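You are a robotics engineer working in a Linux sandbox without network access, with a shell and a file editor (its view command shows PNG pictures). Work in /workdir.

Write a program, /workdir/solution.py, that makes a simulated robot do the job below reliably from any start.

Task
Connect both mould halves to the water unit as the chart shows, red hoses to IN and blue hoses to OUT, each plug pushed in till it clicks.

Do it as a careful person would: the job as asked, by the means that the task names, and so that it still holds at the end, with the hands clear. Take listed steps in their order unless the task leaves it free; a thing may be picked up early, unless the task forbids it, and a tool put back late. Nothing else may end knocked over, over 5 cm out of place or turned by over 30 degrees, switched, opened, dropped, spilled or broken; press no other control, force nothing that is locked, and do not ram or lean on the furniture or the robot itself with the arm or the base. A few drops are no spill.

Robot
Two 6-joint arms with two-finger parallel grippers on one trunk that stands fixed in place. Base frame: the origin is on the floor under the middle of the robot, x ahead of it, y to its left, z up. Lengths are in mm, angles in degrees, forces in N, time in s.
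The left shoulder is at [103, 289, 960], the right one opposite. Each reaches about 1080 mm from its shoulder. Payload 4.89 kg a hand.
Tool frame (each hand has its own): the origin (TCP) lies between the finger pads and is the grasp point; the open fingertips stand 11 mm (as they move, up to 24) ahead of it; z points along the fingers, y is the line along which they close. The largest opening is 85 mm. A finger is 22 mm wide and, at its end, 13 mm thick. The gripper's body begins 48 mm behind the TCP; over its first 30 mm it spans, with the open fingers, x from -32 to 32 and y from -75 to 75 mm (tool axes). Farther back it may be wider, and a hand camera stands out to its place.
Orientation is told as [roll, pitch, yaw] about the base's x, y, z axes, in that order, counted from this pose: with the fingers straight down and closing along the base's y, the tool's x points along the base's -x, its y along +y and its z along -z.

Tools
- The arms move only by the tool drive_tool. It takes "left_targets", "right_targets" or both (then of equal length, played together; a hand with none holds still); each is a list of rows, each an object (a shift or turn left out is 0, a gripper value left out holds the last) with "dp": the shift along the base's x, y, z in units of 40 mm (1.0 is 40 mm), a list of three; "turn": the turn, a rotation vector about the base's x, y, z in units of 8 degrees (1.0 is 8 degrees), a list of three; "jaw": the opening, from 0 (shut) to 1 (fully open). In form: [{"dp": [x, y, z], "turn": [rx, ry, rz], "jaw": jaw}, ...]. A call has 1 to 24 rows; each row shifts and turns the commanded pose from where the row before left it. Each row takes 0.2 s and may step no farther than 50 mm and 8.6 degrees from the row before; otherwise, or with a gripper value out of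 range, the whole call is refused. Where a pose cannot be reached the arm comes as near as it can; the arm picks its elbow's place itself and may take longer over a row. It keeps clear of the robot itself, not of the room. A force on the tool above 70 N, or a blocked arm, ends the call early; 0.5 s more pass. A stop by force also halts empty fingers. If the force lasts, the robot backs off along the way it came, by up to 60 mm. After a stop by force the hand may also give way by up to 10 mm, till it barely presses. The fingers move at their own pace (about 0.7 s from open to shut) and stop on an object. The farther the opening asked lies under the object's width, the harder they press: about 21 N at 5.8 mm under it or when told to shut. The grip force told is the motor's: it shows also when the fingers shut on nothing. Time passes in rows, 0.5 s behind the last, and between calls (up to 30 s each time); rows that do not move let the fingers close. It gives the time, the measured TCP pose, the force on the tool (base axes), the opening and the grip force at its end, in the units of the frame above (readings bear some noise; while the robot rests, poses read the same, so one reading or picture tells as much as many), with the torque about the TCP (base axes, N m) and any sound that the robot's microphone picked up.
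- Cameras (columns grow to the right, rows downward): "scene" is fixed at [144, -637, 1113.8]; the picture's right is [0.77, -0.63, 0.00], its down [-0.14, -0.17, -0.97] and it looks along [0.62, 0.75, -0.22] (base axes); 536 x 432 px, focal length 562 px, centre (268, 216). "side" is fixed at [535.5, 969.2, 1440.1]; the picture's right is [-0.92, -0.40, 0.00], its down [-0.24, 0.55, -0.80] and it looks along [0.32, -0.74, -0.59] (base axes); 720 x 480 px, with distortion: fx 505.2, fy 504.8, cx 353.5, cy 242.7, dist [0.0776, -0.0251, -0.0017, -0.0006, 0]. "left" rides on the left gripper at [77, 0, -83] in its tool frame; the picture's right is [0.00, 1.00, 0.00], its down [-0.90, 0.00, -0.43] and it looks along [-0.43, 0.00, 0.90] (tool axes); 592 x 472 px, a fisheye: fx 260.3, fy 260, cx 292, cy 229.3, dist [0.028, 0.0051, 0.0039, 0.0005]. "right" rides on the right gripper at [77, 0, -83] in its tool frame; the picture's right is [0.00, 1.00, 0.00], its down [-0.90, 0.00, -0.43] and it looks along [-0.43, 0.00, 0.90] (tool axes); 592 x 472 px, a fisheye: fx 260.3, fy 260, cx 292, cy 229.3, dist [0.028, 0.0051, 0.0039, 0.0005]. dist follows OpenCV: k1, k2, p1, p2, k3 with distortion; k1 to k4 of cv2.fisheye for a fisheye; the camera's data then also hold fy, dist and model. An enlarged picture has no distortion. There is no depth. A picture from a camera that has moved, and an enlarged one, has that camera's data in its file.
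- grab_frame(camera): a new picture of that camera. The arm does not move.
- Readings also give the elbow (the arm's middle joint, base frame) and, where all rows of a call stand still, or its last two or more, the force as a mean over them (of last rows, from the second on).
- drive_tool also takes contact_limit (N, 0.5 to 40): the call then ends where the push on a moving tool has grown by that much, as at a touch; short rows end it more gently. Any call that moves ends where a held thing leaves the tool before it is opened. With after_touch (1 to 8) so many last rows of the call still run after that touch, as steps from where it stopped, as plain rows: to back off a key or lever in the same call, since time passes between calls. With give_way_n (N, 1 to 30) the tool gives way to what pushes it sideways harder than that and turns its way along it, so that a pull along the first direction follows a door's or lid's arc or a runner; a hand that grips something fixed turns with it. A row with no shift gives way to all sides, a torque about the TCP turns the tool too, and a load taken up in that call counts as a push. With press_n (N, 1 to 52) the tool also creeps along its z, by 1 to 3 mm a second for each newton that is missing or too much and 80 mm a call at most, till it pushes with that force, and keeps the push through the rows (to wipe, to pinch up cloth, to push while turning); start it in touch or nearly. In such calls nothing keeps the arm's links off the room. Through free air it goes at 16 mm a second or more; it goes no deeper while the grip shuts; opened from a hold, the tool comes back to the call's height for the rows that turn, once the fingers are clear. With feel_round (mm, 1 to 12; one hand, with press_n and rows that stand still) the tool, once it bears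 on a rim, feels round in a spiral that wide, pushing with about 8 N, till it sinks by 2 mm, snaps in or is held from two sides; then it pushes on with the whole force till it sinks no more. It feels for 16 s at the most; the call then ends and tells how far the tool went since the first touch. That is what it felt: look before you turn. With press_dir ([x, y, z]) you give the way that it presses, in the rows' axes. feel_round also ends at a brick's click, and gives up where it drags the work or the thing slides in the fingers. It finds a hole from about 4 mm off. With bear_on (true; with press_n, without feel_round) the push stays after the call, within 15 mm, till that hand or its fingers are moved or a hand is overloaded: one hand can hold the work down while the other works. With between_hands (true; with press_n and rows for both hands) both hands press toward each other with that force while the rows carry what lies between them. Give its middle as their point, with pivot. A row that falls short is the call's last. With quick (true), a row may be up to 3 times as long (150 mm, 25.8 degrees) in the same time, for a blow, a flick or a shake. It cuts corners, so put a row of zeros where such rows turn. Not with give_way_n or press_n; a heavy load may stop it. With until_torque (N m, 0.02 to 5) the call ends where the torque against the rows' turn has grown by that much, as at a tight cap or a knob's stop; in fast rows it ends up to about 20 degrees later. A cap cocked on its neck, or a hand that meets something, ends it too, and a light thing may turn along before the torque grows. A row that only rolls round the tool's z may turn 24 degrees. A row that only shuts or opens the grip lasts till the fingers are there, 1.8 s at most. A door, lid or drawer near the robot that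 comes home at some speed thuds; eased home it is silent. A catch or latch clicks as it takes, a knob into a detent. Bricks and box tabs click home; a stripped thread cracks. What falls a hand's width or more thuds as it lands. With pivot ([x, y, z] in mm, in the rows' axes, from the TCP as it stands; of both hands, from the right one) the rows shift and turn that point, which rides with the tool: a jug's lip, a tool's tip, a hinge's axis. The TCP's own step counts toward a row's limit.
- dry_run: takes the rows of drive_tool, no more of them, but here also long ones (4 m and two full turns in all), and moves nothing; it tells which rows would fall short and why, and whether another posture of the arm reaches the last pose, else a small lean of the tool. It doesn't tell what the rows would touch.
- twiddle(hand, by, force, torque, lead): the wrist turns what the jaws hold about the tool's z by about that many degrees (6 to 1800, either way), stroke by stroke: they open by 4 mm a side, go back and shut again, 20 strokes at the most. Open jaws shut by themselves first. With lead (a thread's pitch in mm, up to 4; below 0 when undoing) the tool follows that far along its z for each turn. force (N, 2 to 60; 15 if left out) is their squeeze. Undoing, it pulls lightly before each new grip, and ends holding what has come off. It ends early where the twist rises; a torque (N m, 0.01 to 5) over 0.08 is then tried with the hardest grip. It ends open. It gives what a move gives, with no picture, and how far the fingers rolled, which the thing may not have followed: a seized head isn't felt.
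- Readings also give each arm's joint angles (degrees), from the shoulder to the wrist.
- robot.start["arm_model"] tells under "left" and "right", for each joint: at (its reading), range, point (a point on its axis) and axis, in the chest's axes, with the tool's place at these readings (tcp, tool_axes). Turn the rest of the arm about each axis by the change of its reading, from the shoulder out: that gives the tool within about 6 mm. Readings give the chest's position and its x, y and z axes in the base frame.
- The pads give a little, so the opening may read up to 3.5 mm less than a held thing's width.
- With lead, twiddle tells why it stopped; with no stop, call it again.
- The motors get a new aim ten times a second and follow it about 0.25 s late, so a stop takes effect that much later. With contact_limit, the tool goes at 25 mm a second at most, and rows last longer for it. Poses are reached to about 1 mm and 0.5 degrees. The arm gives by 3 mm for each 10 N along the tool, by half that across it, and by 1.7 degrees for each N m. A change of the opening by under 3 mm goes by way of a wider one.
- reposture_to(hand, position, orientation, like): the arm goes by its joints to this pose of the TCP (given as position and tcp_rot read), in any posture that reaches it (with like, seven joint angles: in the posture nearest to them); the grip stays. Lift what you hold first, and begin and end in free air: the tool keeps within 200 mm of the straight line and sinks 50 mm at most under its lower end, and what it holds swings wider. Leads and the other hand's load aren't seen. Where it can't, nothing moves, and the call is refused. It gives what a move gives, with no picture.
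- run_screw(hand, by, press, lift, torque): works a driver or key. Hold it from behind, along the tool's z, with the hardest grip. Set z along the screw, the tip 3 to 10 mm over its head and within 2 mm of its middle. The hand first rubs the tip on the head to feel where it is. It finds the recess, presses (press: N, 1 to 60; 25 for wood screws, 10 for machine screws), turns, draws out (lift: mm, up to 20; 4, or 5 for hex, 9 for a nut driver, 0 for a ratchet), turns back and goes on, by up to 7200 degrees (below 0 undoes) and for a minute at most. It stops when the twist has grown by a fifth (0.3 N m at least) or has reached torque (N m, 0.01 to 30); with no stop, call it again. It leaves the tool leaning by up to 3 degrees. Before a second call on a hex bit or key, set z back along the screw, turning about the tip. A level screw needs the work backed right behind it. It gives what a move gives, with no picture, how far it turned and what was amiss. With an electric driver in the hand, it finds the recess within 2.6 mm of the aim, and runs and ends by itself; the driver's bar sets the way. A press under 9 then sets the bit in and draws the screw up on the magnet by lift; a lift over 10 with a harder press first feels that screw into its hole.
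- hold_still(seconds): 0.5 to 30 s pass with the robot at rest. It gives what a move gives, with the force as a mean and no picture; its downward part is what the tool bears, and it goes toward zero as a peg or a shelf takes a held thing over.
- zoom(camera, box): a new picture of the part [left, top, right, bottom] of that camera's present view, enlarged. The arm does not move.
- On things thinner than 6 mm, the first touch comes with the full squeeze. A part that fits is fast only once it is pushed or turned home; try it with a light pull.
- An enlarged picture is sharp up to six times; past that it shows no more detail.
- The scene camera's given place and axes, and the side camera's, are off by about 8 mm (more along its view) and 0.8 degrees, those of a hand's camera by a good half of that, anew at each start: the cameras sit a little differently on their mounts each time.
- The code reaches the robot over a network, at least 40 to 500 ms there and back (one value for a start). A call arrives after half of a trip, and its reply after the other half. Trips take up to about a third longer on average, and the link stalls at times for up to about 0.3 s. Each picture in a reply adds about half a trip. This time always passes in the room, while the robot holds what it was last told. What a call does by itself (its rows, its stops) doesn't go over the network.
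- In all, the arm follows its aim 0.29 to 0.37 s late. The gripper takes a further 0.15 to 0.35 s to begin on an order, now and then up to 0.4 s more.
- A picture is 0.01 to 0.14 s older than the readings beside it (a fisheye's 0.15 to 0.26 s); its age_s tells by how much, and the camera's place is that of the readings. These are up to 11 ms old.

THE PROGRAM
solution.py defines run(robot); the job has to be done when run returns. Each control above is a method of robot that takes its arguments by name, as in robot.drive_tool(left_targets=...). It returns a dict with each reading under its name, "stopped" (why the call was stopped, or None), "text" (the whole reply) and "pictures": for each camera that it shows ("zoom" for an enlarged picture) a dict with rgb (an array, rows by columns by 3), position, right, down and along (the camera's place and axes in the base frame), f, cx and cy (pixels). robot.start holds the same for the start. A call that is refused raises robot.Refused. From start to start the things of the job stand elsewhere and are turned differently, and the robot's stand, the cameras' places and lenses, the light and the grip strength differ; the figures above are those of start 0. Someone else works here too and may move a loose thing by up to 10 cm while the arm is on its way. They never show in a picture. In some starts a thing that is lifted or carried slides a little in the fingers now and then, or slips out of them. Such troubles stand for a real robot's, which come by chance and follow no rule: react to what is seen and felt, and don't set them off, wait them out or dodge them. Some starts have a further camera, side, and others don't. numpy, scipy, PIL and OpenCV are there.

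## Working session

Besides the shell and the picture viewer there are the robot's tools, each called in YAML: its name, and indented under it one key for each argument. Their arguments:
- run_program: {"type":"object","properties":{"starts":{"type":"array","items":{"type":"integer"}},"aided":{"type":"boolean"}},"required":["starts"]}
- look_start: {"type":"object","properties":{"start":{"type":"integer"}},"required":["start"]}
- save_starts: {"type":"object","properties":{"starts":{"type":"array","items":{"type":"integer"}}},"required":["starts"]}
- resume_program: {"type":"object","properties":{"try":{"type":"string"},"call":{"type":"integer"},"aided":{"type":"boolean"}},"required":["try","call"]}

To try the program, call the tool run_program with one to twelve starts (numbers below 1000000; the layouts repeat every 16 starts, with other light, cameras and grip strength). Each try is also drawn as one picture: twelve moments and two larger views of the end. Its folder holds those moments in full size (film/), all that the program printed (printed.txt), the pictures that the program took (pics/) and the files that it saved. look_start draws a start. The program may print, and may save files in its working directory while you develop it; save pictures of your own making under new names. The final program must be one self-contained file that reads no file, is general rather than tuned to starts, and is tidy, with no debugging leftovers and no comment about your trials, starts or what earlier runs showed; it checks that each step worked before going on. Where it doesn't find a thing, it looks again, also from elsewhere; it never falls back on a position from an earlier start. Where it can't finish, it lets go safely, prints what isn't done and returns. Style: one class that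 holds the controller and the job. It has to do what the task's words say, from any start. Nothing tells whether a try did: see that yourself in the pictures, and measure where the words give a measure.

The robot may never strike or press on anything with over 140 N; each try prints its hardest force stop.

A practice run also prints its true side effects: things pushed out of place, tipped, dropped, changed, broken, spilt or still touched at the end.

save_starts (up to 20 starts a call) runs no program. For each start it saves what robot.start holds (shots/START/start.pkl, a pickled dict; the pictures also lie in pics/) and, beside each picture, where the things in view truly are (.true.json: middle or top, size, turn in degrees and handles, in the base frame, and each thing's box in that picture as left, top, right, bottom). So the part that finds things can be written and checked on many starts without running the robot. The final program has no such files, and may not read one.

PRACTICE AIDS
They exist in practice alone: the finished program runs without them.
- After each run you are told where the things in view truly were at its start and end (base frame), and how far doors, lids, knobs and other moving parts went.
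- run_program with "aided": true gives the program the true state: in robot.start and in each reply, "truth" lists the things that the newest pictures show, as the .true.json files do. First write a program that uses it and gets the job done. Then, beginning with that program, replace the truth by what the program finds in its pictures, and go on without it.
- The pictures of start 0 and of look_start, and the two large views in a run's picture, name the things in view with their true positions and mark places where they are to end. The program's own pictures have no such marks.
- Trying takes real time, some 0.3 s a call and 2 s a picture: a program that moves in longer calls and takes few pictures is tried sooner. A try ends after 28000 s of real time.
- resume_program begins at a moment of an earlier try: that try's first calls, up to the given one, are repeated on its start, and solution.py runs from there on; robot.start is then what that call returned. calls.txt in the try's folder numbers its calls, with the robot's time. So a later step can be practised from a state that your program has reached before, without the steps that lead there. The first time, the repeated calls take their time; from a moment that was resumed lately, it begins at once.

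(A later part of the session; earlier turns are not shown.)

```bash
cd /workdir/dev && sed -n 400,790p main.py
```

```text
            rings.sort(key=lambda ring: -ring.centre[1])
            calibrated = all(camera is not CAMERA for camera in self.camera.values())
            if calibrated and [ring.colour for ring in rings] == [socket.colour for socket in self.sockets]:
                height = np.median([ring.centre[2] for ring in rings])
                fits = {name: self.fit_box(name, rings, views, height) for name in BOXES}
                if min(share for _, share in fits.values()) > 0.6:
                    self.boxes = {name: pose for name, (pose, _) in fits.items()}
                    self.table = np.mean([pose[2, 3] for pose in self.boxes.values()]) - SOCKET_HEIGHT
                    return
            if len(rings) >= len(self.sockets):
                rings, views = [], []
        raise Setback('the sockets were not found')

    def socket_scores(self, view, socket, faces):
        """How well a socket shows if its box stands at each of the faces (x, y, z, yaw): empty, and with a plug."""
        ahead, aside = heading(faces[:, 3:]), heading(faces[:, 3:] + 90)

        def share(colour, points):
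            x, y, z = points.T[..., None]
            return self.shows(view, colour, faces[:, None, :3] + x * ahead + (y + socket.y) * aside + z * UP).mean(1)

        arc = heading(np.linspace(-80, 80, 5))[:, ::-1]
        top = share(socket.colour, 12.3 * arc) * share('brass', 8.5 * arc)
        bottom = share(socket.colour, -12.3 * arc) * share('brass', -8 * arc) ** 2
        return np.sqrt(top * bottom), np.sqrt(top * share(socket.colour, SLEEVE))

    def follow_box(self, name, views):
        """Finds a box anew if it has moved, and notes the sockets that have lost their plugs."""
        face, sockets = self.boxes[name], [socket for socket in self.sockets if socket.box == name]
        view = min(views, key=lambda view: abs(view.eye[1] - face[1, 3]))

        def search(start, shifts, turns):
            tries = start + grid(shifts, shifts, (0,), turns)
            scores = [self.socket_scores(view, socket, tries) for socket in sockets]
            merits = np.mean([np.maximum(full, empty / 2) if socket.filled else empty
                              for socket, (empty, full) in zip(sockets, scores)], 0)
            return tries[merits.argmax()], merits.max()

        old = np.append(face[:3, 3], yaw_of(face))
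        best, merit = search(old, np.arange(-5, 6), np.arange(-2, 3))
        if merit < 0.65:
            rough, _ = search(old, np.arange(-108, 109, 3), np.arange(-32, 33, 4))
            moved, moved_merit = search(rough, np.arange(-3, 4), np.arange(-3, 4))
            if moved_merit > max(merit + 0.1, 0.4):
                best, rings = moved, [(socket.colour, socket.y) for socket in sockets]
                self.boxes[name], _ = self.fit_rings(view, frame(best[:3], best[3]), rings, (3, 3, 1, 3), (2, 1.5, 1),
                                                     arc=100)
        for socket in sockets:
            empty, full = self.socket_scores(view, socket, best[None])
            if empty > 0.6 * full + 0.1 and not self.holds_plug(socket):
                socket.filled = socket.clicked = socket.latched = False

    def follow_boxes(self):
        x, y = self.boxes['water unit'][:2, 3]
        views = self.face_views(x - 160, y + 160) + self.face_views(x - 160, y - 160)
        for name in BOXES:
            self.follow_box(name, views)
        self.boxes_in_doubt = False

    def mouth(self, socket):
        return self.boxes[socket.box] @ frame((0, socket.y, 0))

    def clearance(self, points):
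        """How far each of the points is from the boxes."""
        room = np.inf
        for name, face in self.boxes.items():
            half = np.array(BOXES[name].size) / 2
            out = abs(local(face, points) - (half[0], 0, half[2] - SOCKET_HEIGHT)) - half
            room = np.minimum(room, np.linalg.norm(np.maximum(out, 0), axis=-1) + np.minimum(out.max(-1), 0))
        return room

    # Finding the hoses

    def plug_scores(self, view, colour, centres, yaws):
        """How well plugs at these places match: a coloured sleeve between a brass nose and a steel ferrule."""
        ahead = heading(yaws)[:, None]
        toward = (view.eye - centres)[:, None]
        toward = unit(toward - ahead * np.sum(toward * ahead, -1, keepdims=True))
        aside = np.cross(toward, ahead)

        def share(colour, points):
            x, y, z = np.array(points, float).T[..., None]
            return self.shows(view, colour, centres[:, None] + x * ahead + y * aside + z * toward).mean(1)

        sleeve = share(colour, grid((-17, -13, -8, -3, 1), (-6, 0, 6), (7,)))
        nose = share('brass', [(8, -5, 7), (8, 0, 8), (8, 5, 7), (18, 0, 3), (22, 0, 3), (26, 0, 3)])
        hose = share(colour, [(-33, 0, 3), (-38, 0, 3)])
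        ferrule = share(colour, [(-23, 0, 6), (-25, 0, 6)])
        flanks = share(colour, grid((-14, 0), (-13, 13), (0,))) + share('brass', grid((22, 27), (-9, 9), (0,)))
        return sleeve ** 2 * np.sqrt(nose) * (0.8 + 0.2 * hose) * (1 - 0.3 * ferrule) * (1 - 0.3 * flanks)

    def find_plugs(self, view):
        """The plugs that lie free in front of the boxes or beside them."""
        plugs = []
        filled = [self.project(view, place(self.mouth(socket), (-SEATED, 0, 0)))
                  for socket in self.sockets if socket.filled]
        for colour in ('red', 'blue'):
            collars = (view.masks['brass'] > 0.3) & (cv2.dilate(view.masks[colour], np.ones((7, 7))) > 0.7)
            _, _, stats, middles = cv2.connectedComponentsWithStats(collars.astype(np.uint8))
            for collar in self.on_level(view, middles[1:][stats[1:, 4] >= 3], PLUG_RADIUS):
                if np.linalg.norm(collar - view.eye) > 650 or self.clearance(collar) < 0:
                    continue
                best = np.append(collar, 0)
                for step, turns in ((3, np.arange(-180, 180, 12)), (1, np.arange(-12, 13, 2))):
                    tries = best + grid(step * np.arange(-4, 5), step * np.arange(-4, 5), (0,), turns)
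                    centres = tries[:, :3] - 9 * heading(tries[:, 3])
                    scores = self.plug_scores(view, colour, centres, tries[:, 3])
                    best, centre = tries[scores.argmax()], centres[scores.argmax()]
                pixel = self.project(view, centre)
                if scores.max() > 0.4 and all(np.linalg.norm(pixel - other) > 7 for other in filled):
                    plugs.append(Record(colour=colour, pose=frame(centre, best[3]), view=view, score=scores.max(),
                                        side=None))
        return plugs

    def trace(self, plug, ends):
        """Follows a plug's hose. Gives the best way to each end (cost and path), and the path as far as it shows."""
        view, turns = plug.view, np.arange(-24., 25, 6)
        hidden = 0.5 * np.maximum(view.masks['red'], view.masks['blue'])
        likeness = np.maximum(ramp(view.masks[plug.colour], 0.1, 0.7), hidden)
        goals = [self.on_level(view, self.project(view, place(end.pose, [(-TIP - 4, 0, 0), (0, 0, 0)])), 5)
                 for end in ends]
        paths = self.on_level(view, self.project(view, place(plug.pose, [[(-TIP - 2, 0, 0)]])), 5)
        yaws, costs = np.array([yaw_of(plug.pose) + 180]), np.zeros(1)
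        ways, open_ways = [(np.inf, None)] * len(ends), []
        for length in range(STEP, 500, STEP):
            parents = np.repeat(np.arange(len(yaws)), len(turns))
            bends = np.tile(turns, len(yaws))
            yaws = yaws[parents] + bends
            points = paths[parents, -1] + STEP * heading(yaws)
            costs = costs[parents] + 1 - self.sample(likeness, self.project(view, points)) + (bends / 24) ** 2
            order = np.argsort(costs)
            cells = np.round(np.column_stack([points[:, :2] / 3, yaws / 9]))[order]
            keep = order[np.sort(np.unique(cells, axis=0, return_index=True)[1])[:500]]
            paths = np.concatenate([paths[parents[keep]], points[keep, None]], 1)
            yaws, costs = yaws[keep], costs[keep]
            open_ways.append((25 * costs[0] - min(length, 380), paths[0]))
            for i, (rear, centre) in enumerate(goals):
                near = np.linalg.norm(paths[:, -1] - rear, axis=1) < 12
                near &= heading(yaws) @ unit(centre - rear) > 0.75
                if length > 260 and near.any() and costs[near][0] < ways[i][0]:
                    ways[i] = (costs[near][0], paths[near][0])
        return ways, min(open_ways, key=lambda way: way[0])[1]

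    def pair_up(self, ends):
        """Joins plugs of one colour into hoses; where only one plug shows, the other is put at the hose's end."""

        def across(seated, free):
            return 6 * ramp(OUTWARD.get(seated.side, 0) * (seated.pose[1, 3] - free.pose[1, 3]), 0, 200)

        traces = [self.trace(end, ends) for end in ends]
        ways = sorted((cost + across(ends[i], ends[j]) + across(ends[j], ends[i]), i, j, path)
                      for i, (ways, _) in enumerate(traces)
                      for j, (cost, path) in enumerate(ways) if i != j and cost < 12)
        single, joined = set(range(len(ends))), []
        for _, i, j, path in ways:
            if {i, j} <= single:
                single -= {i, j}
                joined.append((ends[i], path, ends[j]))
        for i in single:
            path = traces[i][1]
            if len(path) * STEP > 120:
                pose = frame(path[-1], bearing(path[-1] - path[-4])) @ frame((TIP, 0, 0))
                joined.append((ends[i], path, Record(pose=pose, view=ends[i].view, score=0, side=None)))
        return [Record(plugs=[first, last], colour=first.colour, view=first.view,
                       line=np.vstack([place(first.pose, PLUG_LINE[::-1]), path, place(last.pose, PLUG_LINE)]))
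                for first, path, last in joined]

    def find_hoses(self, views):
        """The hoses with a free plug. Each starts with the plug that is next, and names the socket for it."""
        seen = [plug for view in views for plug in self.find_plugs(view)]
        seen.sort(key=lambda plug: np.linalg.norm(plug.pose[:3, 3] - plug.view.eye) / 500 - plug.score)
        hoses = []
        for colour in ('red', 'blue'):
            filled = [socket for socket in self.sockets if socket.colour == colour and socket.filled]
            sides = [socket.side for socket in filled]
            ends = []
            for plug in seen:
                apart = [np.linalg.norm(plug.pose[:3, 3] - other.pose[:3, 3]) for other in ends]
                if plug.colour == colour and min(apart, default=np.inf) > 17 and len(ends) + len(filled) < 4:
                    ends.append(plug)
            ends += [Record(colour=colour, pose=self.mouth(socket) @ frame((-SEATED, 0, 0)), score=0, side=socket.side,
                            view=views['AB'.index(socket.side)]) for socket in filled if sides.count(socket.side) == 1]
            found = sorted(self.pair_up(ends), key=lambda hose: -hose.line[:, 1].mean())
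            loose = [hose for hose in found if not any(plug.side for plug in hose.plugs)]
            for side, outward in OUTWARD.items():
                if side in sides:
                    options = [hose for hose in found if {plug.side for plug in hose.plugs} == {side, None}]
                else:
                    options = loose[::outward]
                    if len(loose) == 1 and not sides:
                        middle = loose[0].line[:, 1].mean() - self.boxes['water unit'][1, 3]
                        options = loose if outward * middle > 0 else []
                hoses += [self.assign(hose, side) for hose in options[:1]]
        return hoses

    def assign(self, hose, side):
        """Gives a hose its next socket, the water unit's first, and turns it to start with the plug for that."""
        first, last = hose.plugs
        if first.side or not last.side and OUTWARD[side] * (first.pose[1, 3] - last.pose[1, 3]) > 0:
            hose.plugs, hose.line = hose.plugs[::-1], hose.line[::-1]
        free = [socket for socket in self.sockets
                if socket.colour == hose.colour and socket.side == side and not socket.filled]
        hose.socket = max(free, key=lambda socket: socket.box == 'water unit')
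        hose.loose = len(free) == 2
        hose.plugs = hose.plugs[:len(free)]
        return hose

    def find_table_edge(self, views):
        """The x of the bench's front edge, where the colour changes all along it."""
        xs = self.boxes['water unit'][0, 3] - np.arange(130., 400, 2)
        change = 0
        for view in views:
            points = grid(xs, view.eye[1] + np.arange(-200, 201, 10), (self.table,))
            colours = np.log(self.sample(view.rgb, self.project(view, points)) + 0.05)
            colours[~self.in_sight(view, points)] = np.nan
            steps = np.nan_to_num(np.diff(colours.reshape(len(xs), -1, 3), axis=0))
            change += np.linalg.norm(np.median(steps, 1), axis=1)
        return xs[np.argmax(change > 0.5 * change.max())]

    def locate_pixels(self, view):
        """Places a view's coloured pixels: on the table, or higher where the views from above agree on that."""
        view.places = {}
        for colour, mask in view.masks.items():
            pixels = np.argwhere(mask > 0.6)[:, ::-1]
            points = np.array([self.on_level(view, pixels, height) for height in HEIGHTS])
            support = np.mean([self.sample(cv2.GaussianBlur(other.masks[colour], (0, 0), 1),
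                                           self.project(other, points))
                               for other in self.overview if other is not view], 0)
            best = np.argmax(support >= 0.9 * support.max(0) - 0.08, 0)
            view.places[colour] = points[0], points[best, np.arange(len(best))]

    def look_over(self):
        """Looks down on the bench, from other places too while a plug is missing."""
        centre = self.boxes['water unit'][:2, 3]
        looks = []
        for x, y, z, tilt in ((-95, 220, 260, 2), (-50, 300, 300, 0), (-150, 170, 300, 5)):
            self.travel({hand: frame((*(centre + (x, y * side)), self.table + z), pitch=-tilt) @ FINGERS_DOWN
                         for hand, side in HANDS.items()}, jaw=85)
            self.overview = [self.wide_view(hand) for hand in HANDS]
            self.table_edge = self.table_edge or self.find_table_edge(self.overview)
            if self.boxes_in_doubt or not all(self.holds_plug(socket) for socket in self.sockets if socket.filled):
                self.follow_boxes()
            for view in self.overview:
                self.locate_pixels(view)
            hoses = self.find_hoses(self.overview)
            seen = sum(plug.score > 0 for hose in hoses for plug in hose.plugs)
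            looks.append((seen + len(hoses), hoses))
            if seen == sum(not socket.filled for socket in self.sockets):
                break
        return max(looks, key=lambda look: look[0])[1]

    def light_along(self, view, hose, node):
        """How light the darkest spot is on the lightest way along a piece of hose."""
        piece = hose.line[max(node - 4, 8):min(node + 5, len(hose.line) - 8)]
        middles = np.linspace(piece[:-1], piece[1:], 2 * STEP, axis=1).reshape(-1, 1, 3)
        strip = middles + np.arange(-9, 9.1, 0.5)[:, None] * unit(np.cross(piece[-1] - piece[0], UP))
        lights = self.shows(view, hose.colour, strip) * self.sample(view.rgb, self.project(view, strip)).max(-1)
        best = lights[0]
        for light in lights:
            best = np.minimum(maximum_filter1d(best, 3), light)
        return best.max()

    def lies_under(self, hose, other):
        """Whether the other hose crosses this one on top. Seen from above, the lower one has a dark gap there."""
        gaps = np.linalg.norm((hose.line[6:-6, None] - other.line[6:-6])[..., :2], axis=-1)
        if gaps.min() > STEP:
            return False
        node, other_node = np.add(np.unravel_index(gaps.argmin(), gaps.shape), 6)
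        above = frame(hose.line[node] + (40, 0, SAFE_HEIGHT - 50)) @ FINGERS_DOWN
        hand = self.nearer_hand(above)
        self.approach(hand, above, 85)
        view = self.close_view(hand, hose.line[node] + grid((-45, 45), (-45, 45), (0,)))
        return self.light_along(view, hose, node) < 0.8 * self.light_along(view, other, other_node)

    def holds_plug(self, socket):
        sleeve = place(self.mouth(socket), SLEEVE)
        return any(self.shows(view, socket.colour, sleeve).mean() > 0.4 for view in self.overview)

    # Planning

    @staticmethod
    def stretch(hand, tool):
        return np.linalg.norm(place(tool, WRIST)[:2] - SHOULDER * (1, HANDS[hand]))

    def nearer_hand(self, *tools):
        return min(HANDS, key=lambda hand: max(self.stretch(hand, tool) for tool in tools))

    def hand_room(self, tool, opening):
        return self.clearance(place(tool, hand_shape(opening))).min()

    def clutter(self, view, colour, line, radius):
        """Points on all hoses and plugs but the one of that colour that lies along the line."""
        own = cKDTree(self.on_level(view, self.project(view, line), HEIGHTS[0]))
        places = [np.zeros((1, 3))]
        for name, (low, points) in view.places.items():
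            if name in (colour, 'brass'):
                slant = -unit(low - view.eye)[:, 2].clip(max=-0.4)
                points = points[own.query(low)[0] > radius / slant + 3]
            places.append(points)
        return np.vstack(places)

    def finger_room(self, clutter, spot, opening):
        """How far the clutter is from where the fingers come down and shut. What is raised counts as nearer."""
        places = abs((clutter - spot[:3, 3])[:, :2] @ spot[:2, :2]) - (12, opening / 2 + 12)
        return np.min(np.linalg.norm(places.clip(min=0), axis=1) - 3 * ramp(clutter[:, 2] - self.table, 10, 25))

    def plan_grasp(self, pose, colour, way, view, margin):
        """The grasp with most room. The fingers may come down askew, as they turn the plug when they shut."""
        own = grid(np.arange(-36, 35, 2), way.bends)
        clutter = self.clutter(view, colour, place(pose, own[:, :1] * heading(own[:, 1])), way.radius)
        failed = margin and any(np.linalg.norm(pose[:3, 3] - spot) < 10 for spot in self.failed_holds[-6:])
        grasps = []
        for turn, pitch, roll in way.leans:
            spot = pose @ frame((way.middle, 0, 0), turn)
            leaning = spot @ frame(roll=roll) @ frame(pitch=pitch) @ FINGERS_DOWN
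            for spare in (10, 5):
                opening = 2 * way.radius + spare + 0.3 * abs(turn)
                lowest = local(spot, place(leaning, hand_shape(opening)))[:, 2].min()
                tool = leaning @ frame((0, 0, (lowest + way.radius - 0.6) / -local(spot, place(leaning, UP))[2]))
                room, free = self.hand_room(tool, opening), self.finger_room(clutter, spot, opening)
                merit = min(room, 10) + 3 * min(free, 4) + 0.4 * spare - 0.08 * abs(turn) - 0.2 * abs(roll)
                merit -= 0.2 * max(abs(yaw_of(spot)) - 80, 0)
                usable = (room > 2 * margin and free > 0.5 + margin and abs(yaw_of(spot)) < 125 - 5 * margin
                          and spot[0, 3] > self.table_edge - 15 and not failed
                          and min(self.stretch(hand, tool) for hand in HANDS) < REACH)
                grasps.append(Record(pose=pose, colour=colour, way=way, spot=spot, tool=tool, opening=opening,
                                     merit=merit, usable=usable))
        return max(grasps, key=lambda grasp: (grasp.usable, grasp.merit))

    def holds(self, hose):
        """The places where a hose can be gripped, each as its index on the line and a grasp."""
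        grasps = [(index, self.plan_grasp(plug.pose, hose.colour, BY_THE_PLUG, plug.view, 1))
                  for index, plug in zip((4, len(hose.line) - 5), hose.plugs) if plug.score]
        for index in range(10, len(hose.line) - (10 if hose.loose else 22), 3):
            along = hose.line[index + 2] - hose.line[index - 2]
            guess = frame(hose.line[index], bearing(along * np.sign(along[0])))
            pose, share = self.fit_hose(hose.view, guess, hose.colour)
            if share > 0.7:
                grasps.append((index, self.plan_grasp(pose, hose.colour, BY_THE_HOSE, hose.view, 1)))
        return [(index, grasp) for index, grasp in grasps if grasp.usable]

    @staticmethod
    def dragged(line, index, moves):
        """The hose's line after each move (x, y, turn) of one point: near parts go along, far parts trail behind."""
        holds = line[index] + moves[:, None] * (1, 1, 0)
        lengths = np.linalg.norm((line - line[index])[:, :2], axis=1)[:, None]
        stiff = ramp(STEP * abs(np.arange(len(line)) - index), 300, 100)
        carried = heading(bearing(line - line[index]) + stiff * moves[:, 2:])
        trailing = heading(bearing(line - holds))
        return holds + lengths * (trailing + stiff[:, None] * (carried - trailing))

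    @staticmethod
    def moves(hose, index):
        """Moves (x, y, turn) for a point of a hose, the first of them none. A plugged-in hose can only swing."""
        if hose.loose:
            return np.vstack([(0, 0, 0), grid(np.arange(-100, 101, 20), np.arange(-100, 101, 20), (-20, 0, 20))])
        arm = hose.line[index] - hose.line[(index + len(hose.line) - 8) // 2]
        return np.array([(*(place(frame(yaw=turn), arm) - arm)[:2], turn) for turn in (0, *range(-55, 56, 10))])

    def stays_on_table(self, lines, index, moves):
        """After which moves the plugs keep off the bench's edge, even if the hose straightens out from the hand."""
        arms = STEP * (np.array([0, lines.shape[1] - 1]) - index)
        tangent = bearing(lines[0, index + 2] - lines[0, index - 2])
        ends = lines[:, [0, -1], 0]
        straight = lines[:, index, :1] + arms * heading(tangent + moves[:, 2:])[..., 0]
        nearest = np.where(abs(arms) < 290, np.minimum(ends, straight), ends)
        return np.all(nearest > np.minimum(self.table_edge + 30, ends[0] - 1), 1)

    def inward(self, hose, lines):
        """How far these lines of a loose hose lie toward the other mould's side of the bench."""
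        return OUTWARD[hose.socket.side] * (self.mouth(hose.socket)[1, 3] - lines[..., 1].mean(-1)) + 110

    def hindrance(self, hose, lines, clutter, other, end):
        """How hemmed in the plug at that end of the other hose is, for each of these lines of the hose."""
        nodes = np.arange(7) if end == 0 else -1 - np.arange(7)
        if other is not hose:
            gaps = np.linalg.norm((lines[:, :, None] - other.line[nodes])[..., :2], axis=-1).min((1, 2))
            return (60 - gaps).clip(min=0) ** 2 / 40
        plugs = lines[:, nodes]
        lacks = [50 - clutter.query(plugs[..., :2])[0].min(1), 70 - self.clearance(plugs).min(1),
                 2 * (self.table_edge + 55 - plugs[..., 0].min(1)), abs(bearing(plugs[:, 0] - plugs[:, -1])) - 70]
        if hose.loose:
            lacks.append(0.5 * self.inward(hose, lines))
        else:
            # Bent back nearer to the boxes than this, it would spring forward again.
            lacks.append(2 * (plugs[:, 3, 0] - hose.line[-1, 0] + 135))
        return np.sum(np.clip(lacks, 0, None) ** 2, 0) / 40

    def shifts(self, hose, hoses):
        """The best ways to lay this hose elsewhere for the sake of the first hose's plug, each with its gain."""
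        line = np.vstack([hose.line, (hose.line[1:] + hose.line[:-1]) / 2])
```

```bash
cd /workdir/dev && sed -n 790,1160p main.py
```

```text
        line = np.vstack([hose.line, (hose.line[1:] + hose.line[:-1]) / 2])
        clutter = cKDTree(self.clutter(hose.view, hose.colour, line, PLUG_RADIUS)[:, :2])
        for index, grasp in self.holds(hose):
            moves = self.moves(hose, index)
            lines = self.dragged(hose.line, index, moves)
            wanted, *others = [self.hindrance(hose, lines, clutter, other, end)
                               for other in hoses for end in range(len(other.plugs))]
            part = lines if hose.loose else lines[:, :index + 1]
            harm = 0.2 * sum(others) + 2 * (10 - self.clearance(part).min(1)).clip(min=0)
            harm += 2 * (self.table_edge + 25 - part[..., 0].min(1)).clip(min=0)
            way = np.linspace(lines[0, index, :2], lines[:, index, :2], 6)[2:]
            harm += 0.5 * (30 - clutter.query(way)[0].min(0)).clip(min=0)
            if hose is hoses[0] and index > 4:
                # A hose that is pushed at a hemmed-in plug buckles or goes in deeper.
                harm += 0.4 * (moves[:, :2] @ unit(hose.line[3] - hose.line[index])[:2]).clip(min=0)
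            gains = wanted[0] - wanted - (harm - harm[0]).clip(min=-5) - 0.05 * np.linalg.norm(moves, axis=1)
            gains[~self.stays_on_table(lines, index, moves)] = 0
            used = sum(np.linalg.norm(grasp.spot[:3, 3] - spot) < 15 for spot in self.used_holds)
            far = np.linalg.norm(grasp.spot[:3, 3] - hoses[0].line[3])
            for i in np.argsort(-gains)[:12]:
                if gains[i] > 0 and wanted[0] - wanted[i] > 2:
                    yield gains[i] + 0.5 * grasp.merit - 10 * used - 0.03 * far, grasp, moves[i]

    def plan_shift(self, hoses):
        """Which hose to grip and where to lay it so that the first hose's plug comes free: hand, grasp and motion."""
        near = [hose for hose in hoses if cKDTree(hose.line).query(hoses[0].line[:7])[0].min() < 60]
        options = [option for hose in near for option in self.shifts(hose, hoses)]
        for _, grasp, (x, y, turn) in sorted(options, key=lambda option: -option[0]):
            centre = grasp.spot[:3, 3]
            motion = frame(centre + (x, y, 0), turn) @ frame(-centre)
            path = [self.blend(grasp.tool, motion @ grasp.tool, share) for share in np.linspace(0, 1, 8)]
            hand = self.nearer_hand(*path)
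            if all(self.hand_room(tool, grasp.opening) > 1 and self.stretch(hand, tool) < REACH for tool in path):
                return hand, grasp, motion
        return None

    def plan_roll(self, mouth, grip):
        """The least roll about the plug's axis that keeps the hand off the boxes when the plug is home."""
        body = hand_shape(RELEASE)
        body = body[body[:, 2] < -14]
        rooms = {roll: self.clearance(place(mouth @ frame((-SEATED, 0, 0), roll=roll) @ grip, body)).min()
                 for roll in range(-45, 46, 5)}
        roll = max(rooms, key=lambda roll: min(rooms[roll], 7) - 0.05 * abs(roll))
        if rooms[roll] < 1:
            raise Setback('there is no room for the hand at the socket')
        return roll

    def plan_carry(self, start, goal, grip):
        """A way between two low poses that passes over the hoses and round the boxes."""
        rise = self.table + CARRY_HEIGHT - (goal @ np.linalg.inv(grip))[2, 3]
        above = frame(rise * UP) @ goal
        lifted = frame(max(above[2, 3] - start[2, 3], 10) * UP) @ start
        load = np.vstack([hand_shape(2 * PLUG_RADIUS)[::3], local(grip, grid((0, 14, TIP), (-6, 6), (0,)))])
        needed = min(12, *(self.clearance(place(tool, load)).min() - 1 for tool in (lifted, above)))
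        for first, second in sorted(grid(*[(0, 25, 50, 80, 120)] * 2), key=sum):
            path = [lifted, frame((-first, 0, 0)) @ lifted, frame((-second, 0, 0)) @ above, above]
            if all(self.clearance(place(self.blend(a, b, share), load)).min() > needed
                   for a, b in zip(path, path[1:]) for share in np.linspace(0, 1, 25)):
                return path + [goal]
        raise Setback('there is no free way for the plug')

    @staticmethod
    def blend(start, goal, share):
        pose = start + share * (goal - start)
        turn = Rotation.from_matrix(goal[:3, :3] @ start[:3, :3].T).as_rotvec()
        pose[:3, :3] = Rotation.from_rotvec(share * turn).as_matrix() @ start[:3, :3]
        return pose

    # Moving

    def pose(self, hand):
        roll, pitch, yaw = self.now[hand + '_tcp_rot']
        return frame(self.now[hand + '_position'], yaw, pitch, roll) @ FINGERS_DOWN

    def force(self, hand):
        return np.array(self.now[hand + '_wrist_force'])

    def drive(self, rows, **options):
        """Plays rows for one or both hands and tells whether they ran to their end.

        A plug clicks as it latches, and pops as it comes loose; the plugs near the hand are then in doubt.
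        """
        count = max(map(len, rows.values()))
        for first in range(0, count, 24):
            targets = {hand + '_targets': (steps + [{'dp': [0, 0, 0]}] * count)[first:min(first + 24, count)]
                       for hand, steps in rows.items()}
            self.now = self.robot.drive_tool(**targets, **options)
            heard = ' '.join(line for line in self.now['text'].splitlines() if line.startswith('heard'))
            self.clicked |= 'snap' in heard or 'click' in heard
            if 'pop' in heard:
                for socket in self.sockets:
                    socket.latched &= all(abs(self.pose(hand)[1, 3] - self.mouth(socket)[1, 3]) > 130 for hand in rows)
            if self.now['stopped']:
                return False
        return True

    @staticmethod
    def rows(path, step=45, rests=1, jaw=None):
        rows = []
        for start, goal in zip(path, path[1:]):
            shift = goal[:3, 3] - start[:3, 3]
            turn = Rotation.from_matrix(goal[:3, :3] @ start[:3, :3].T).as_rotvec(degrees=True)
            count = int(np.ceil(max(np.linalg.norm(shift) / step, np.linalg.norm(turn) / 8) - 1e-6))
            rows += [{'dp': (shift / count / 40).tolist(), 'turn': (turn / count / 8).tolist()} for _ in range(count)]
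        rows += [{'dp': [0, 0, 0]}] * rests
        return rows if jaw is None else [{**row, 'jaw': jaw / 85} for row in rows]

    def travel(self, goals, jaw=None):
        """Moves through the free air above the boxes."""
        if not self.drive({hand: self.rows([self.pose(hand), goal], rests=2, jaw=jaw) for hand, goal in goals.items()}):
            raise Setback('a hand was stopped on its way')

    def creep(self, hand, path, start=None, limit=15):
        """Moves slowly among the things, ready to stop at a touch."""
        start = self.pose(hand) if start is None else start
        if not self.drive({hand: self.rows([start, *path])}, contact_limit=limit):
            raise Setback('the hand met something or lost the plug')
        if np.linalg.norm(self.pose(hand)[:3, 3] - path[-1][:3, 3]) > 8:
            raise Setback('the hand fell short')

    def slide(self, hand, shift, step=45, rests=1, **options):
        return self.drive({hand: self.rows([np.eye(4), frame(shift)], step, rests)}, **options)

    def set_jaw(self, hand, opening):
        self.drive({hand: [{'jaw': opening / 85}, {'dp': [0, 0, 0]}]})
        return self.now[hand + '_grip_width']

    def touch_down(self, hand, depth):
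        """Lowers the hand until it touches, so far at most, and eases off."""
        rows = self.rows([np.eye(4), frame(-depth * UP), frame((1 - depth) * UP)], max(1.5, depth / 20), rests=0)
        self.drive({hand: rows}, contact_limit=4, after_touch=1)

    def approach(self, hand, tool, opening):
        """Parks the other hand and brings this one to just above a pose."""
        other = next(name for name in HANDS if name != hand)
        self.travel({hand: frame((self.table + SAFE_HEIGHT - tool[2, 3]) * UP) @ tool,
                     other: frame((520, 480 * HANDS[other], self.table + 330)) @ FINGERS_DOWN}, jaw=opening)
        self.creep(hand, [frame(45 * UP) @ tool])

    def let_go(self, hand):
        """Lays down the plug that the hand still holds, and rises to the free air; it opens wider if it snags."""
        if not self.boxes or self.pose(hand)[2, 3] > self.table + SAFE_HEIGHT - 10:
            return
        if self.now[hand + '_grasp_force'] > 4:
            drop = place(self.pose(hand), hand_shape(2 * PLUG_RADIUS))[:, 2].min() - self.table
            if self.now[hand + '_grip_width'] > 14 and drop > 8:
                if self.clearance(self.pose(hand)[:3, 3]) < 80:
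                    self.slide(hand, (-45, 0, 0), contact_limit=8)
                self.touch_down(hand, drop)
            self.set_jaw(hand, max(self.now[hand + '_grip_width'], RELEASE))
        back = (8, 0, -30)
        for opening, limit in ((45, 10), (85, 10), (85, 20), (85, 30)):
            clear = self.pose(hand) @ frame(back)
            top = frame((self.table + SAFE_HEIGHT - clear[2, 3]) * UP) @ clear
            if self.drive({hand: self.rows([self.pose(hand), clear, top], rests=0)}, contact_limit=limit):
                return
            self.set_jaw(hand, opening)
            back = (-10, 0, 0)

    # The job

    def pick(self, hand, grasp):
        """Takes a closer look from above the grasp, comes down on the table and grips."""
        self.failed_holds.append(grasp.pose[:3, 3])
        self.approach(hand, grasp.tool, grasp.opening)
        view = self.close_view(hand, place(grasp.pose, grid((-45, 40), (-40, 40), (0,))))
        self.locate_pixels(view)
        if grasp.way is BY_THE_HOSE:
            pose, share = self.fit_hose(view, grasp.pose, grasp.colour)
        else:
            pose, share = self.fit_plug(view, grasp.pose, grasp.colour, (6, 6, 3, 8, 5),
                                        [(), (6,), (-6,), (0, 6), (0, -6), (-8, 0, 8), (-16, 0, 16)], nose=True)
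        if share < 0.55:
            raise Setback('the hose is no longer where it was seen')
        if abs(pose[2, 0]) < 0.08:
            pose = frame(pose[:3, 3], yaw_of(pose))
        grasp = self.plan_grasp(pose, grasp.colour, grasp.way, view, margin=0)
        if not grasp.usable:
            raise Setback('there is no room for the fingers')
        if abs(grasp.opening - view.opening) > 1.5:
            self.set_jaw(hand, grasp.opening)
        self.creep(hand, [frame(35 * UP) @ grasp.tool, frame(6 * UP) @ grasp.tool], view.tool, limit=8)
        self.touch_down(hand, 10)
        if self.pose(hand)[2, 3] > grasp.tool[2, 3] + 5:
            raise Setback('a finger came down on something')
        excess = self.set_jaw(hand, grasp.way.shut) - 2 * grasp.way.radius
        if not -3 < excess < 2 or self.now[hand + '_grasp_force'] < 4:
            raise Setback('the fingers missed')
        self.failed_holds.clear()

    def shift(self, hand, grasp, motion):
        """Lays a hose elsewhere."""
        self.used_holds.append(grasp.spot[:3, 3])
        self.pick(hand, grasp)
        lifted = frame(22 * UP) @ self.pose(hand)
        self.creep(hand, [lifted, motion @ lifted])
        self.touch_down(hand, 22)
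        self.set_jaw(hand, 2 * grasp.way.radius + 10)

    def aim(self, hand, socket, grip):
        """Sees the held plug and the socket's ring in one picture and works out the pose that lines them up."""
        mouth = self.mouth(socket)
        for _ in range(4):
            held = place(self.pose(hand) @ np.linalg.inv(grip), grid((-TIP, TIP), (-10, 10), (-12, 12)))
            view = self.close_view(hand, np.vstack([held, place(mouth, grid((0,), (-16, 16), (-16, 16)))]))
            slips = [(), (6,), (-6,), (0, 0, 0, 0, 14), (0, 0, 0, 0, -14), (-12,), (12,)]
            plug, share = self.fit_plug(view, view.tool @ np.linalg.inv(grip), socket.colour, (4, 1, 3, 1.5, 5),
                                        slips, nose=False)
            if share < 0.55:
                raise Setback('the plug does not sit well in the fingers')
            mouth, share = self.fit_rings(view, mouth, [(socket.colour, 0)], (3, 5, 5), (3, 2, 1),
                                          [(), (0, 4), (0, -4), (0, 0, 4), (0, 0, -4)], arc=110)
            if share < 0.55:
                raise Setback('the socket is not where it was seen')
            grip = np.linalg.inv(plug) @ view.tool
            roll = self.plan_roll(mouth, grip)
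            goal = mouth @ frame((-TIP - STANDOFF, 0, 0), roll=roll) @ grip
            if np.linalg.norm(place(goal, local(view.tool, held)) - held, axis=1).max() < 4:
                return Record(mouth=mouth, grip=grip, roll=roll, start=view.tool, goal=goal)
            self.creep(hand, [goal], view.tool)
        raise Setback('the plug could not be lined up')

    def enter(self, hand, aim):
        """Eases the nose into the socket; gives how deep it went."""
        axis = aim.mouth[:3, 0]
        near, inside = (frame((STANDOFF + depth) * axis) @ aim.goal for depth in (-4, 9))
        self.drive({hand: self.rows([aim.start, aim.goal, near], rests=0) + self.rows([near, inside], step=1)},
                   contact_limit=7)
        return (self.pose(hand)[:3, 3] - aim.goal[:3, 3]) @ axis - STANDOFF

    def press_home(self, hand, mouth, roll):
        """The fingers straddle the plug's ferrule and push on its sleeve. Then they take hold of the sleeve."""
        self.slide(hand, self.force(hand) / STIFFNESS)
        self.set_jaw(hand, RELEASE)
        self.creep(hand, [mouth @ frame(AT_FERRULE, roll=roll) @ GRIP])
        self.set_jaw(hand, 9)
        self.slide(hand, 28 * mouth[:3, 0], step=1.5, rests=3, contact_limit=26)
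        self.slide(hand, self.force(hand) / STIFFNESS)
        self.set_jaw(hand, RELEASE)
        self.creep(hand, [mouth @ frame(AT_SLEEVE, roll=roll) @ GRIP])
        if self.set_jaw(hand, 0) < 14:
            raise Setback('the plug has dropped out')

    def is_fast(self, hand, axis, slack):
        """Tries the plug with a light pull, which a loose one would follow."""
        start = self.pose(hand)[:3, 3]
        for _ in range(8):
            pull = (self.force(hand) - slack) @ axis
            if pull > 6:
                return True
            if (start - self.pose(hand)[:3, 3]) @ axis > 6:
                break
            self.slide(hand, (pull - 8.5) / STIFFNESS * axis, step=2, rests=3)
        return False

    def make_fast(self, hand, socket, mouth, roll, slack):
        """Gives whether the plug has clicked and holds against a pull. If so, it gets a last push and is let go."""
        axis = mouth[:3, 0]
        if not self.clicked:
            self.press_home(hand, mouth, roll)
        socket.clicked |= self.clicked
        socket.latched = socket.clicked and self.is_fast(hand, axis, slack)
        if socket.latched:
            self.slide(hand, 9 * axis, step=1.5, rests=2)
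            self.slide(hand, self.force(hand) / STIFFNESS)
            self.set_jaw(hand, RELEASE)
        return socket.latched

    def draw_back(self, hand, socket, mouth, grip):
        """Takes the plug straight back, to line it up anew."""
        depth = local(mouth, place(self.pose(hand) @ np.linalg.inv(grip), (TIP, 0, 0)))[0]
        if not self.slide(hand, -(depth + STANDOFF) * mouth[:3, 0], step=8, contact_limit=22):
            raise Setback('the plug is stuck')
        socket.filled = socket.clicked = False

    def plug_in(self, hand, socket):
        """Pushes the plug that is held before the socket in till it clicks."""
        mouth, grip = self.mouth(socket), GRIP
        for _ in range(8):
            aim = self.aim(hand, socket, grip)
            mouth, grip, slack = aim.mouth, aim.grip, self.force(hand)
            self.clicked = False
            depth = self.enter(hand, aim)
            if depth > 4.5:
                socket.filled = True
                finger_gap = -local(mouth, place(self.pose(hand), FINGER))[:, 0].max()
                stroke = min(TIP - SEATED - depth + 7, finger_gap + 2)
                self.slide(hand, stroke * mouth[:3, 0], step=1.5, rests=3, contact_limit=28)
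                if self.make_fast(hand, socket, mouth, aim.roll, slack):
                    return
                grip = GRIP
            self.draw_back(hand, socket, mouth, grip)
        raise Setback('the plug did not go in')

    def secure(self, socket):
        """Goes back to a plug that sits in its socket but may not be latched."""
        socket.tries += 1
        mouth = self.mouth(socket)
        roll = self.plan_roll(mouth, GRIP)
        tool = mouth @ frame(AT_FERRULE, roll=roll) @ GRIP
        hand = self.nearer_hand(tool)
        self.approach(hand, tool, RELEASE)
        self.clicked = False
        if not self.make_fast(hand, socket, mouth, roll, self.force(hand)):
            self.draw_back(hand, socket, mouth, GRIP)
            self.plug_in(hand, socket)

    def connect(self, hand, socket):
        """Carries the held plug to the socket and plugs it in."""
        mouth = self.mouth(socket)
        goal = mouth @ frame((-TIP - STANDOFF, 0, 0), roll=self.plan_roll(mouth, GRIP)) @ GRIP
        self.creep(hand, self.plan_carry(self.pose(hand), goal, GRIP))
        self.plug_in(hand, socket)

    def attempt(self, hoses):
        """One go at the next plug: it is connected, or first laid better if it is hemmed in or far off its side.

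        A hose that is begun is finished first. Blue comes before red, as its loop lies inside the red one.
        Of two hoses that cross, the upper one comes first, as the lower one would carry it along.
        """
        hoses.sort(key=lambda hose: (hose.socket.tries // 6, hose.loose, hose.colour != 'blue',
                                     -hose.line[:, 0].mean()))
        hose = hoses[0]
        if hose.loose:
            hose = next((other for other in hoses[1:] if other.socket.tries < 6 and self.lies_under(hose, other)), hose)
            hoses.sort(key=lambda other: other is not hose)
        plug, socket = hose.plugs[0], hose.socket
        socket.tries += 1
        grasp = self.plan_grasp(plug.pose, hose.colour, TO_CONNECT, plug.view, margin=1)
        ready = plug.score and grasp.usable and not (hose.loose and self.inward(hose, hose.line) > 80)
        plan = None if ready else self.plan_shift(hoses)
        if plan:
            self.shift(*plan)
        elif plug.score:
            hand = self.nearer_hand(grasp.tool, self.mouth(socket) @ frame((-SEATED, 0, 0)) @ GRIP)
            self.pick(hand, grasp)
            self.connect(hand, socket)

    def run(self):
        for _ in range(40):
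            try:
                if not self.boxes:
                    self.find_boxes()
                hoses = self.look_over()
                unsure = [socket for socket in self.sockets if socket.filled and not socket.latched]
                if unsure and (not hoses or unsure[0].tries < 6):
                    self.secure(unsure[0])
                elif hoses:
                    self.attempt(hoses)
                else:
                    break
            except (Setback, self.robot.Refused) as setback:
                print('Trying again, as', setback)
                self.boxes_in_doubt = bool(self.boxes)
            for hand in HANDS:
                self.let_go(hand)
        missing = [socket.name for socket in self.sockets if not socket.latched]
        print('Not connected: ' + ', '.join(missing) if missing else 'All eight plugs are clicked in.')


def run(robot):
    HoseFitter(robot).run()
```

```bash
cd /workdir && cp dev/main.py solution.py && python3 -c "import ast,sys; ast.parse(open('solution.py').read()); print('ok')" && grep -n "truth\|open(\|pickle\|dbg" solution.py; md5sum solution.py
```

```text
ok
22b766f8e2444315f9832a68d0b711fb  solution.py
```

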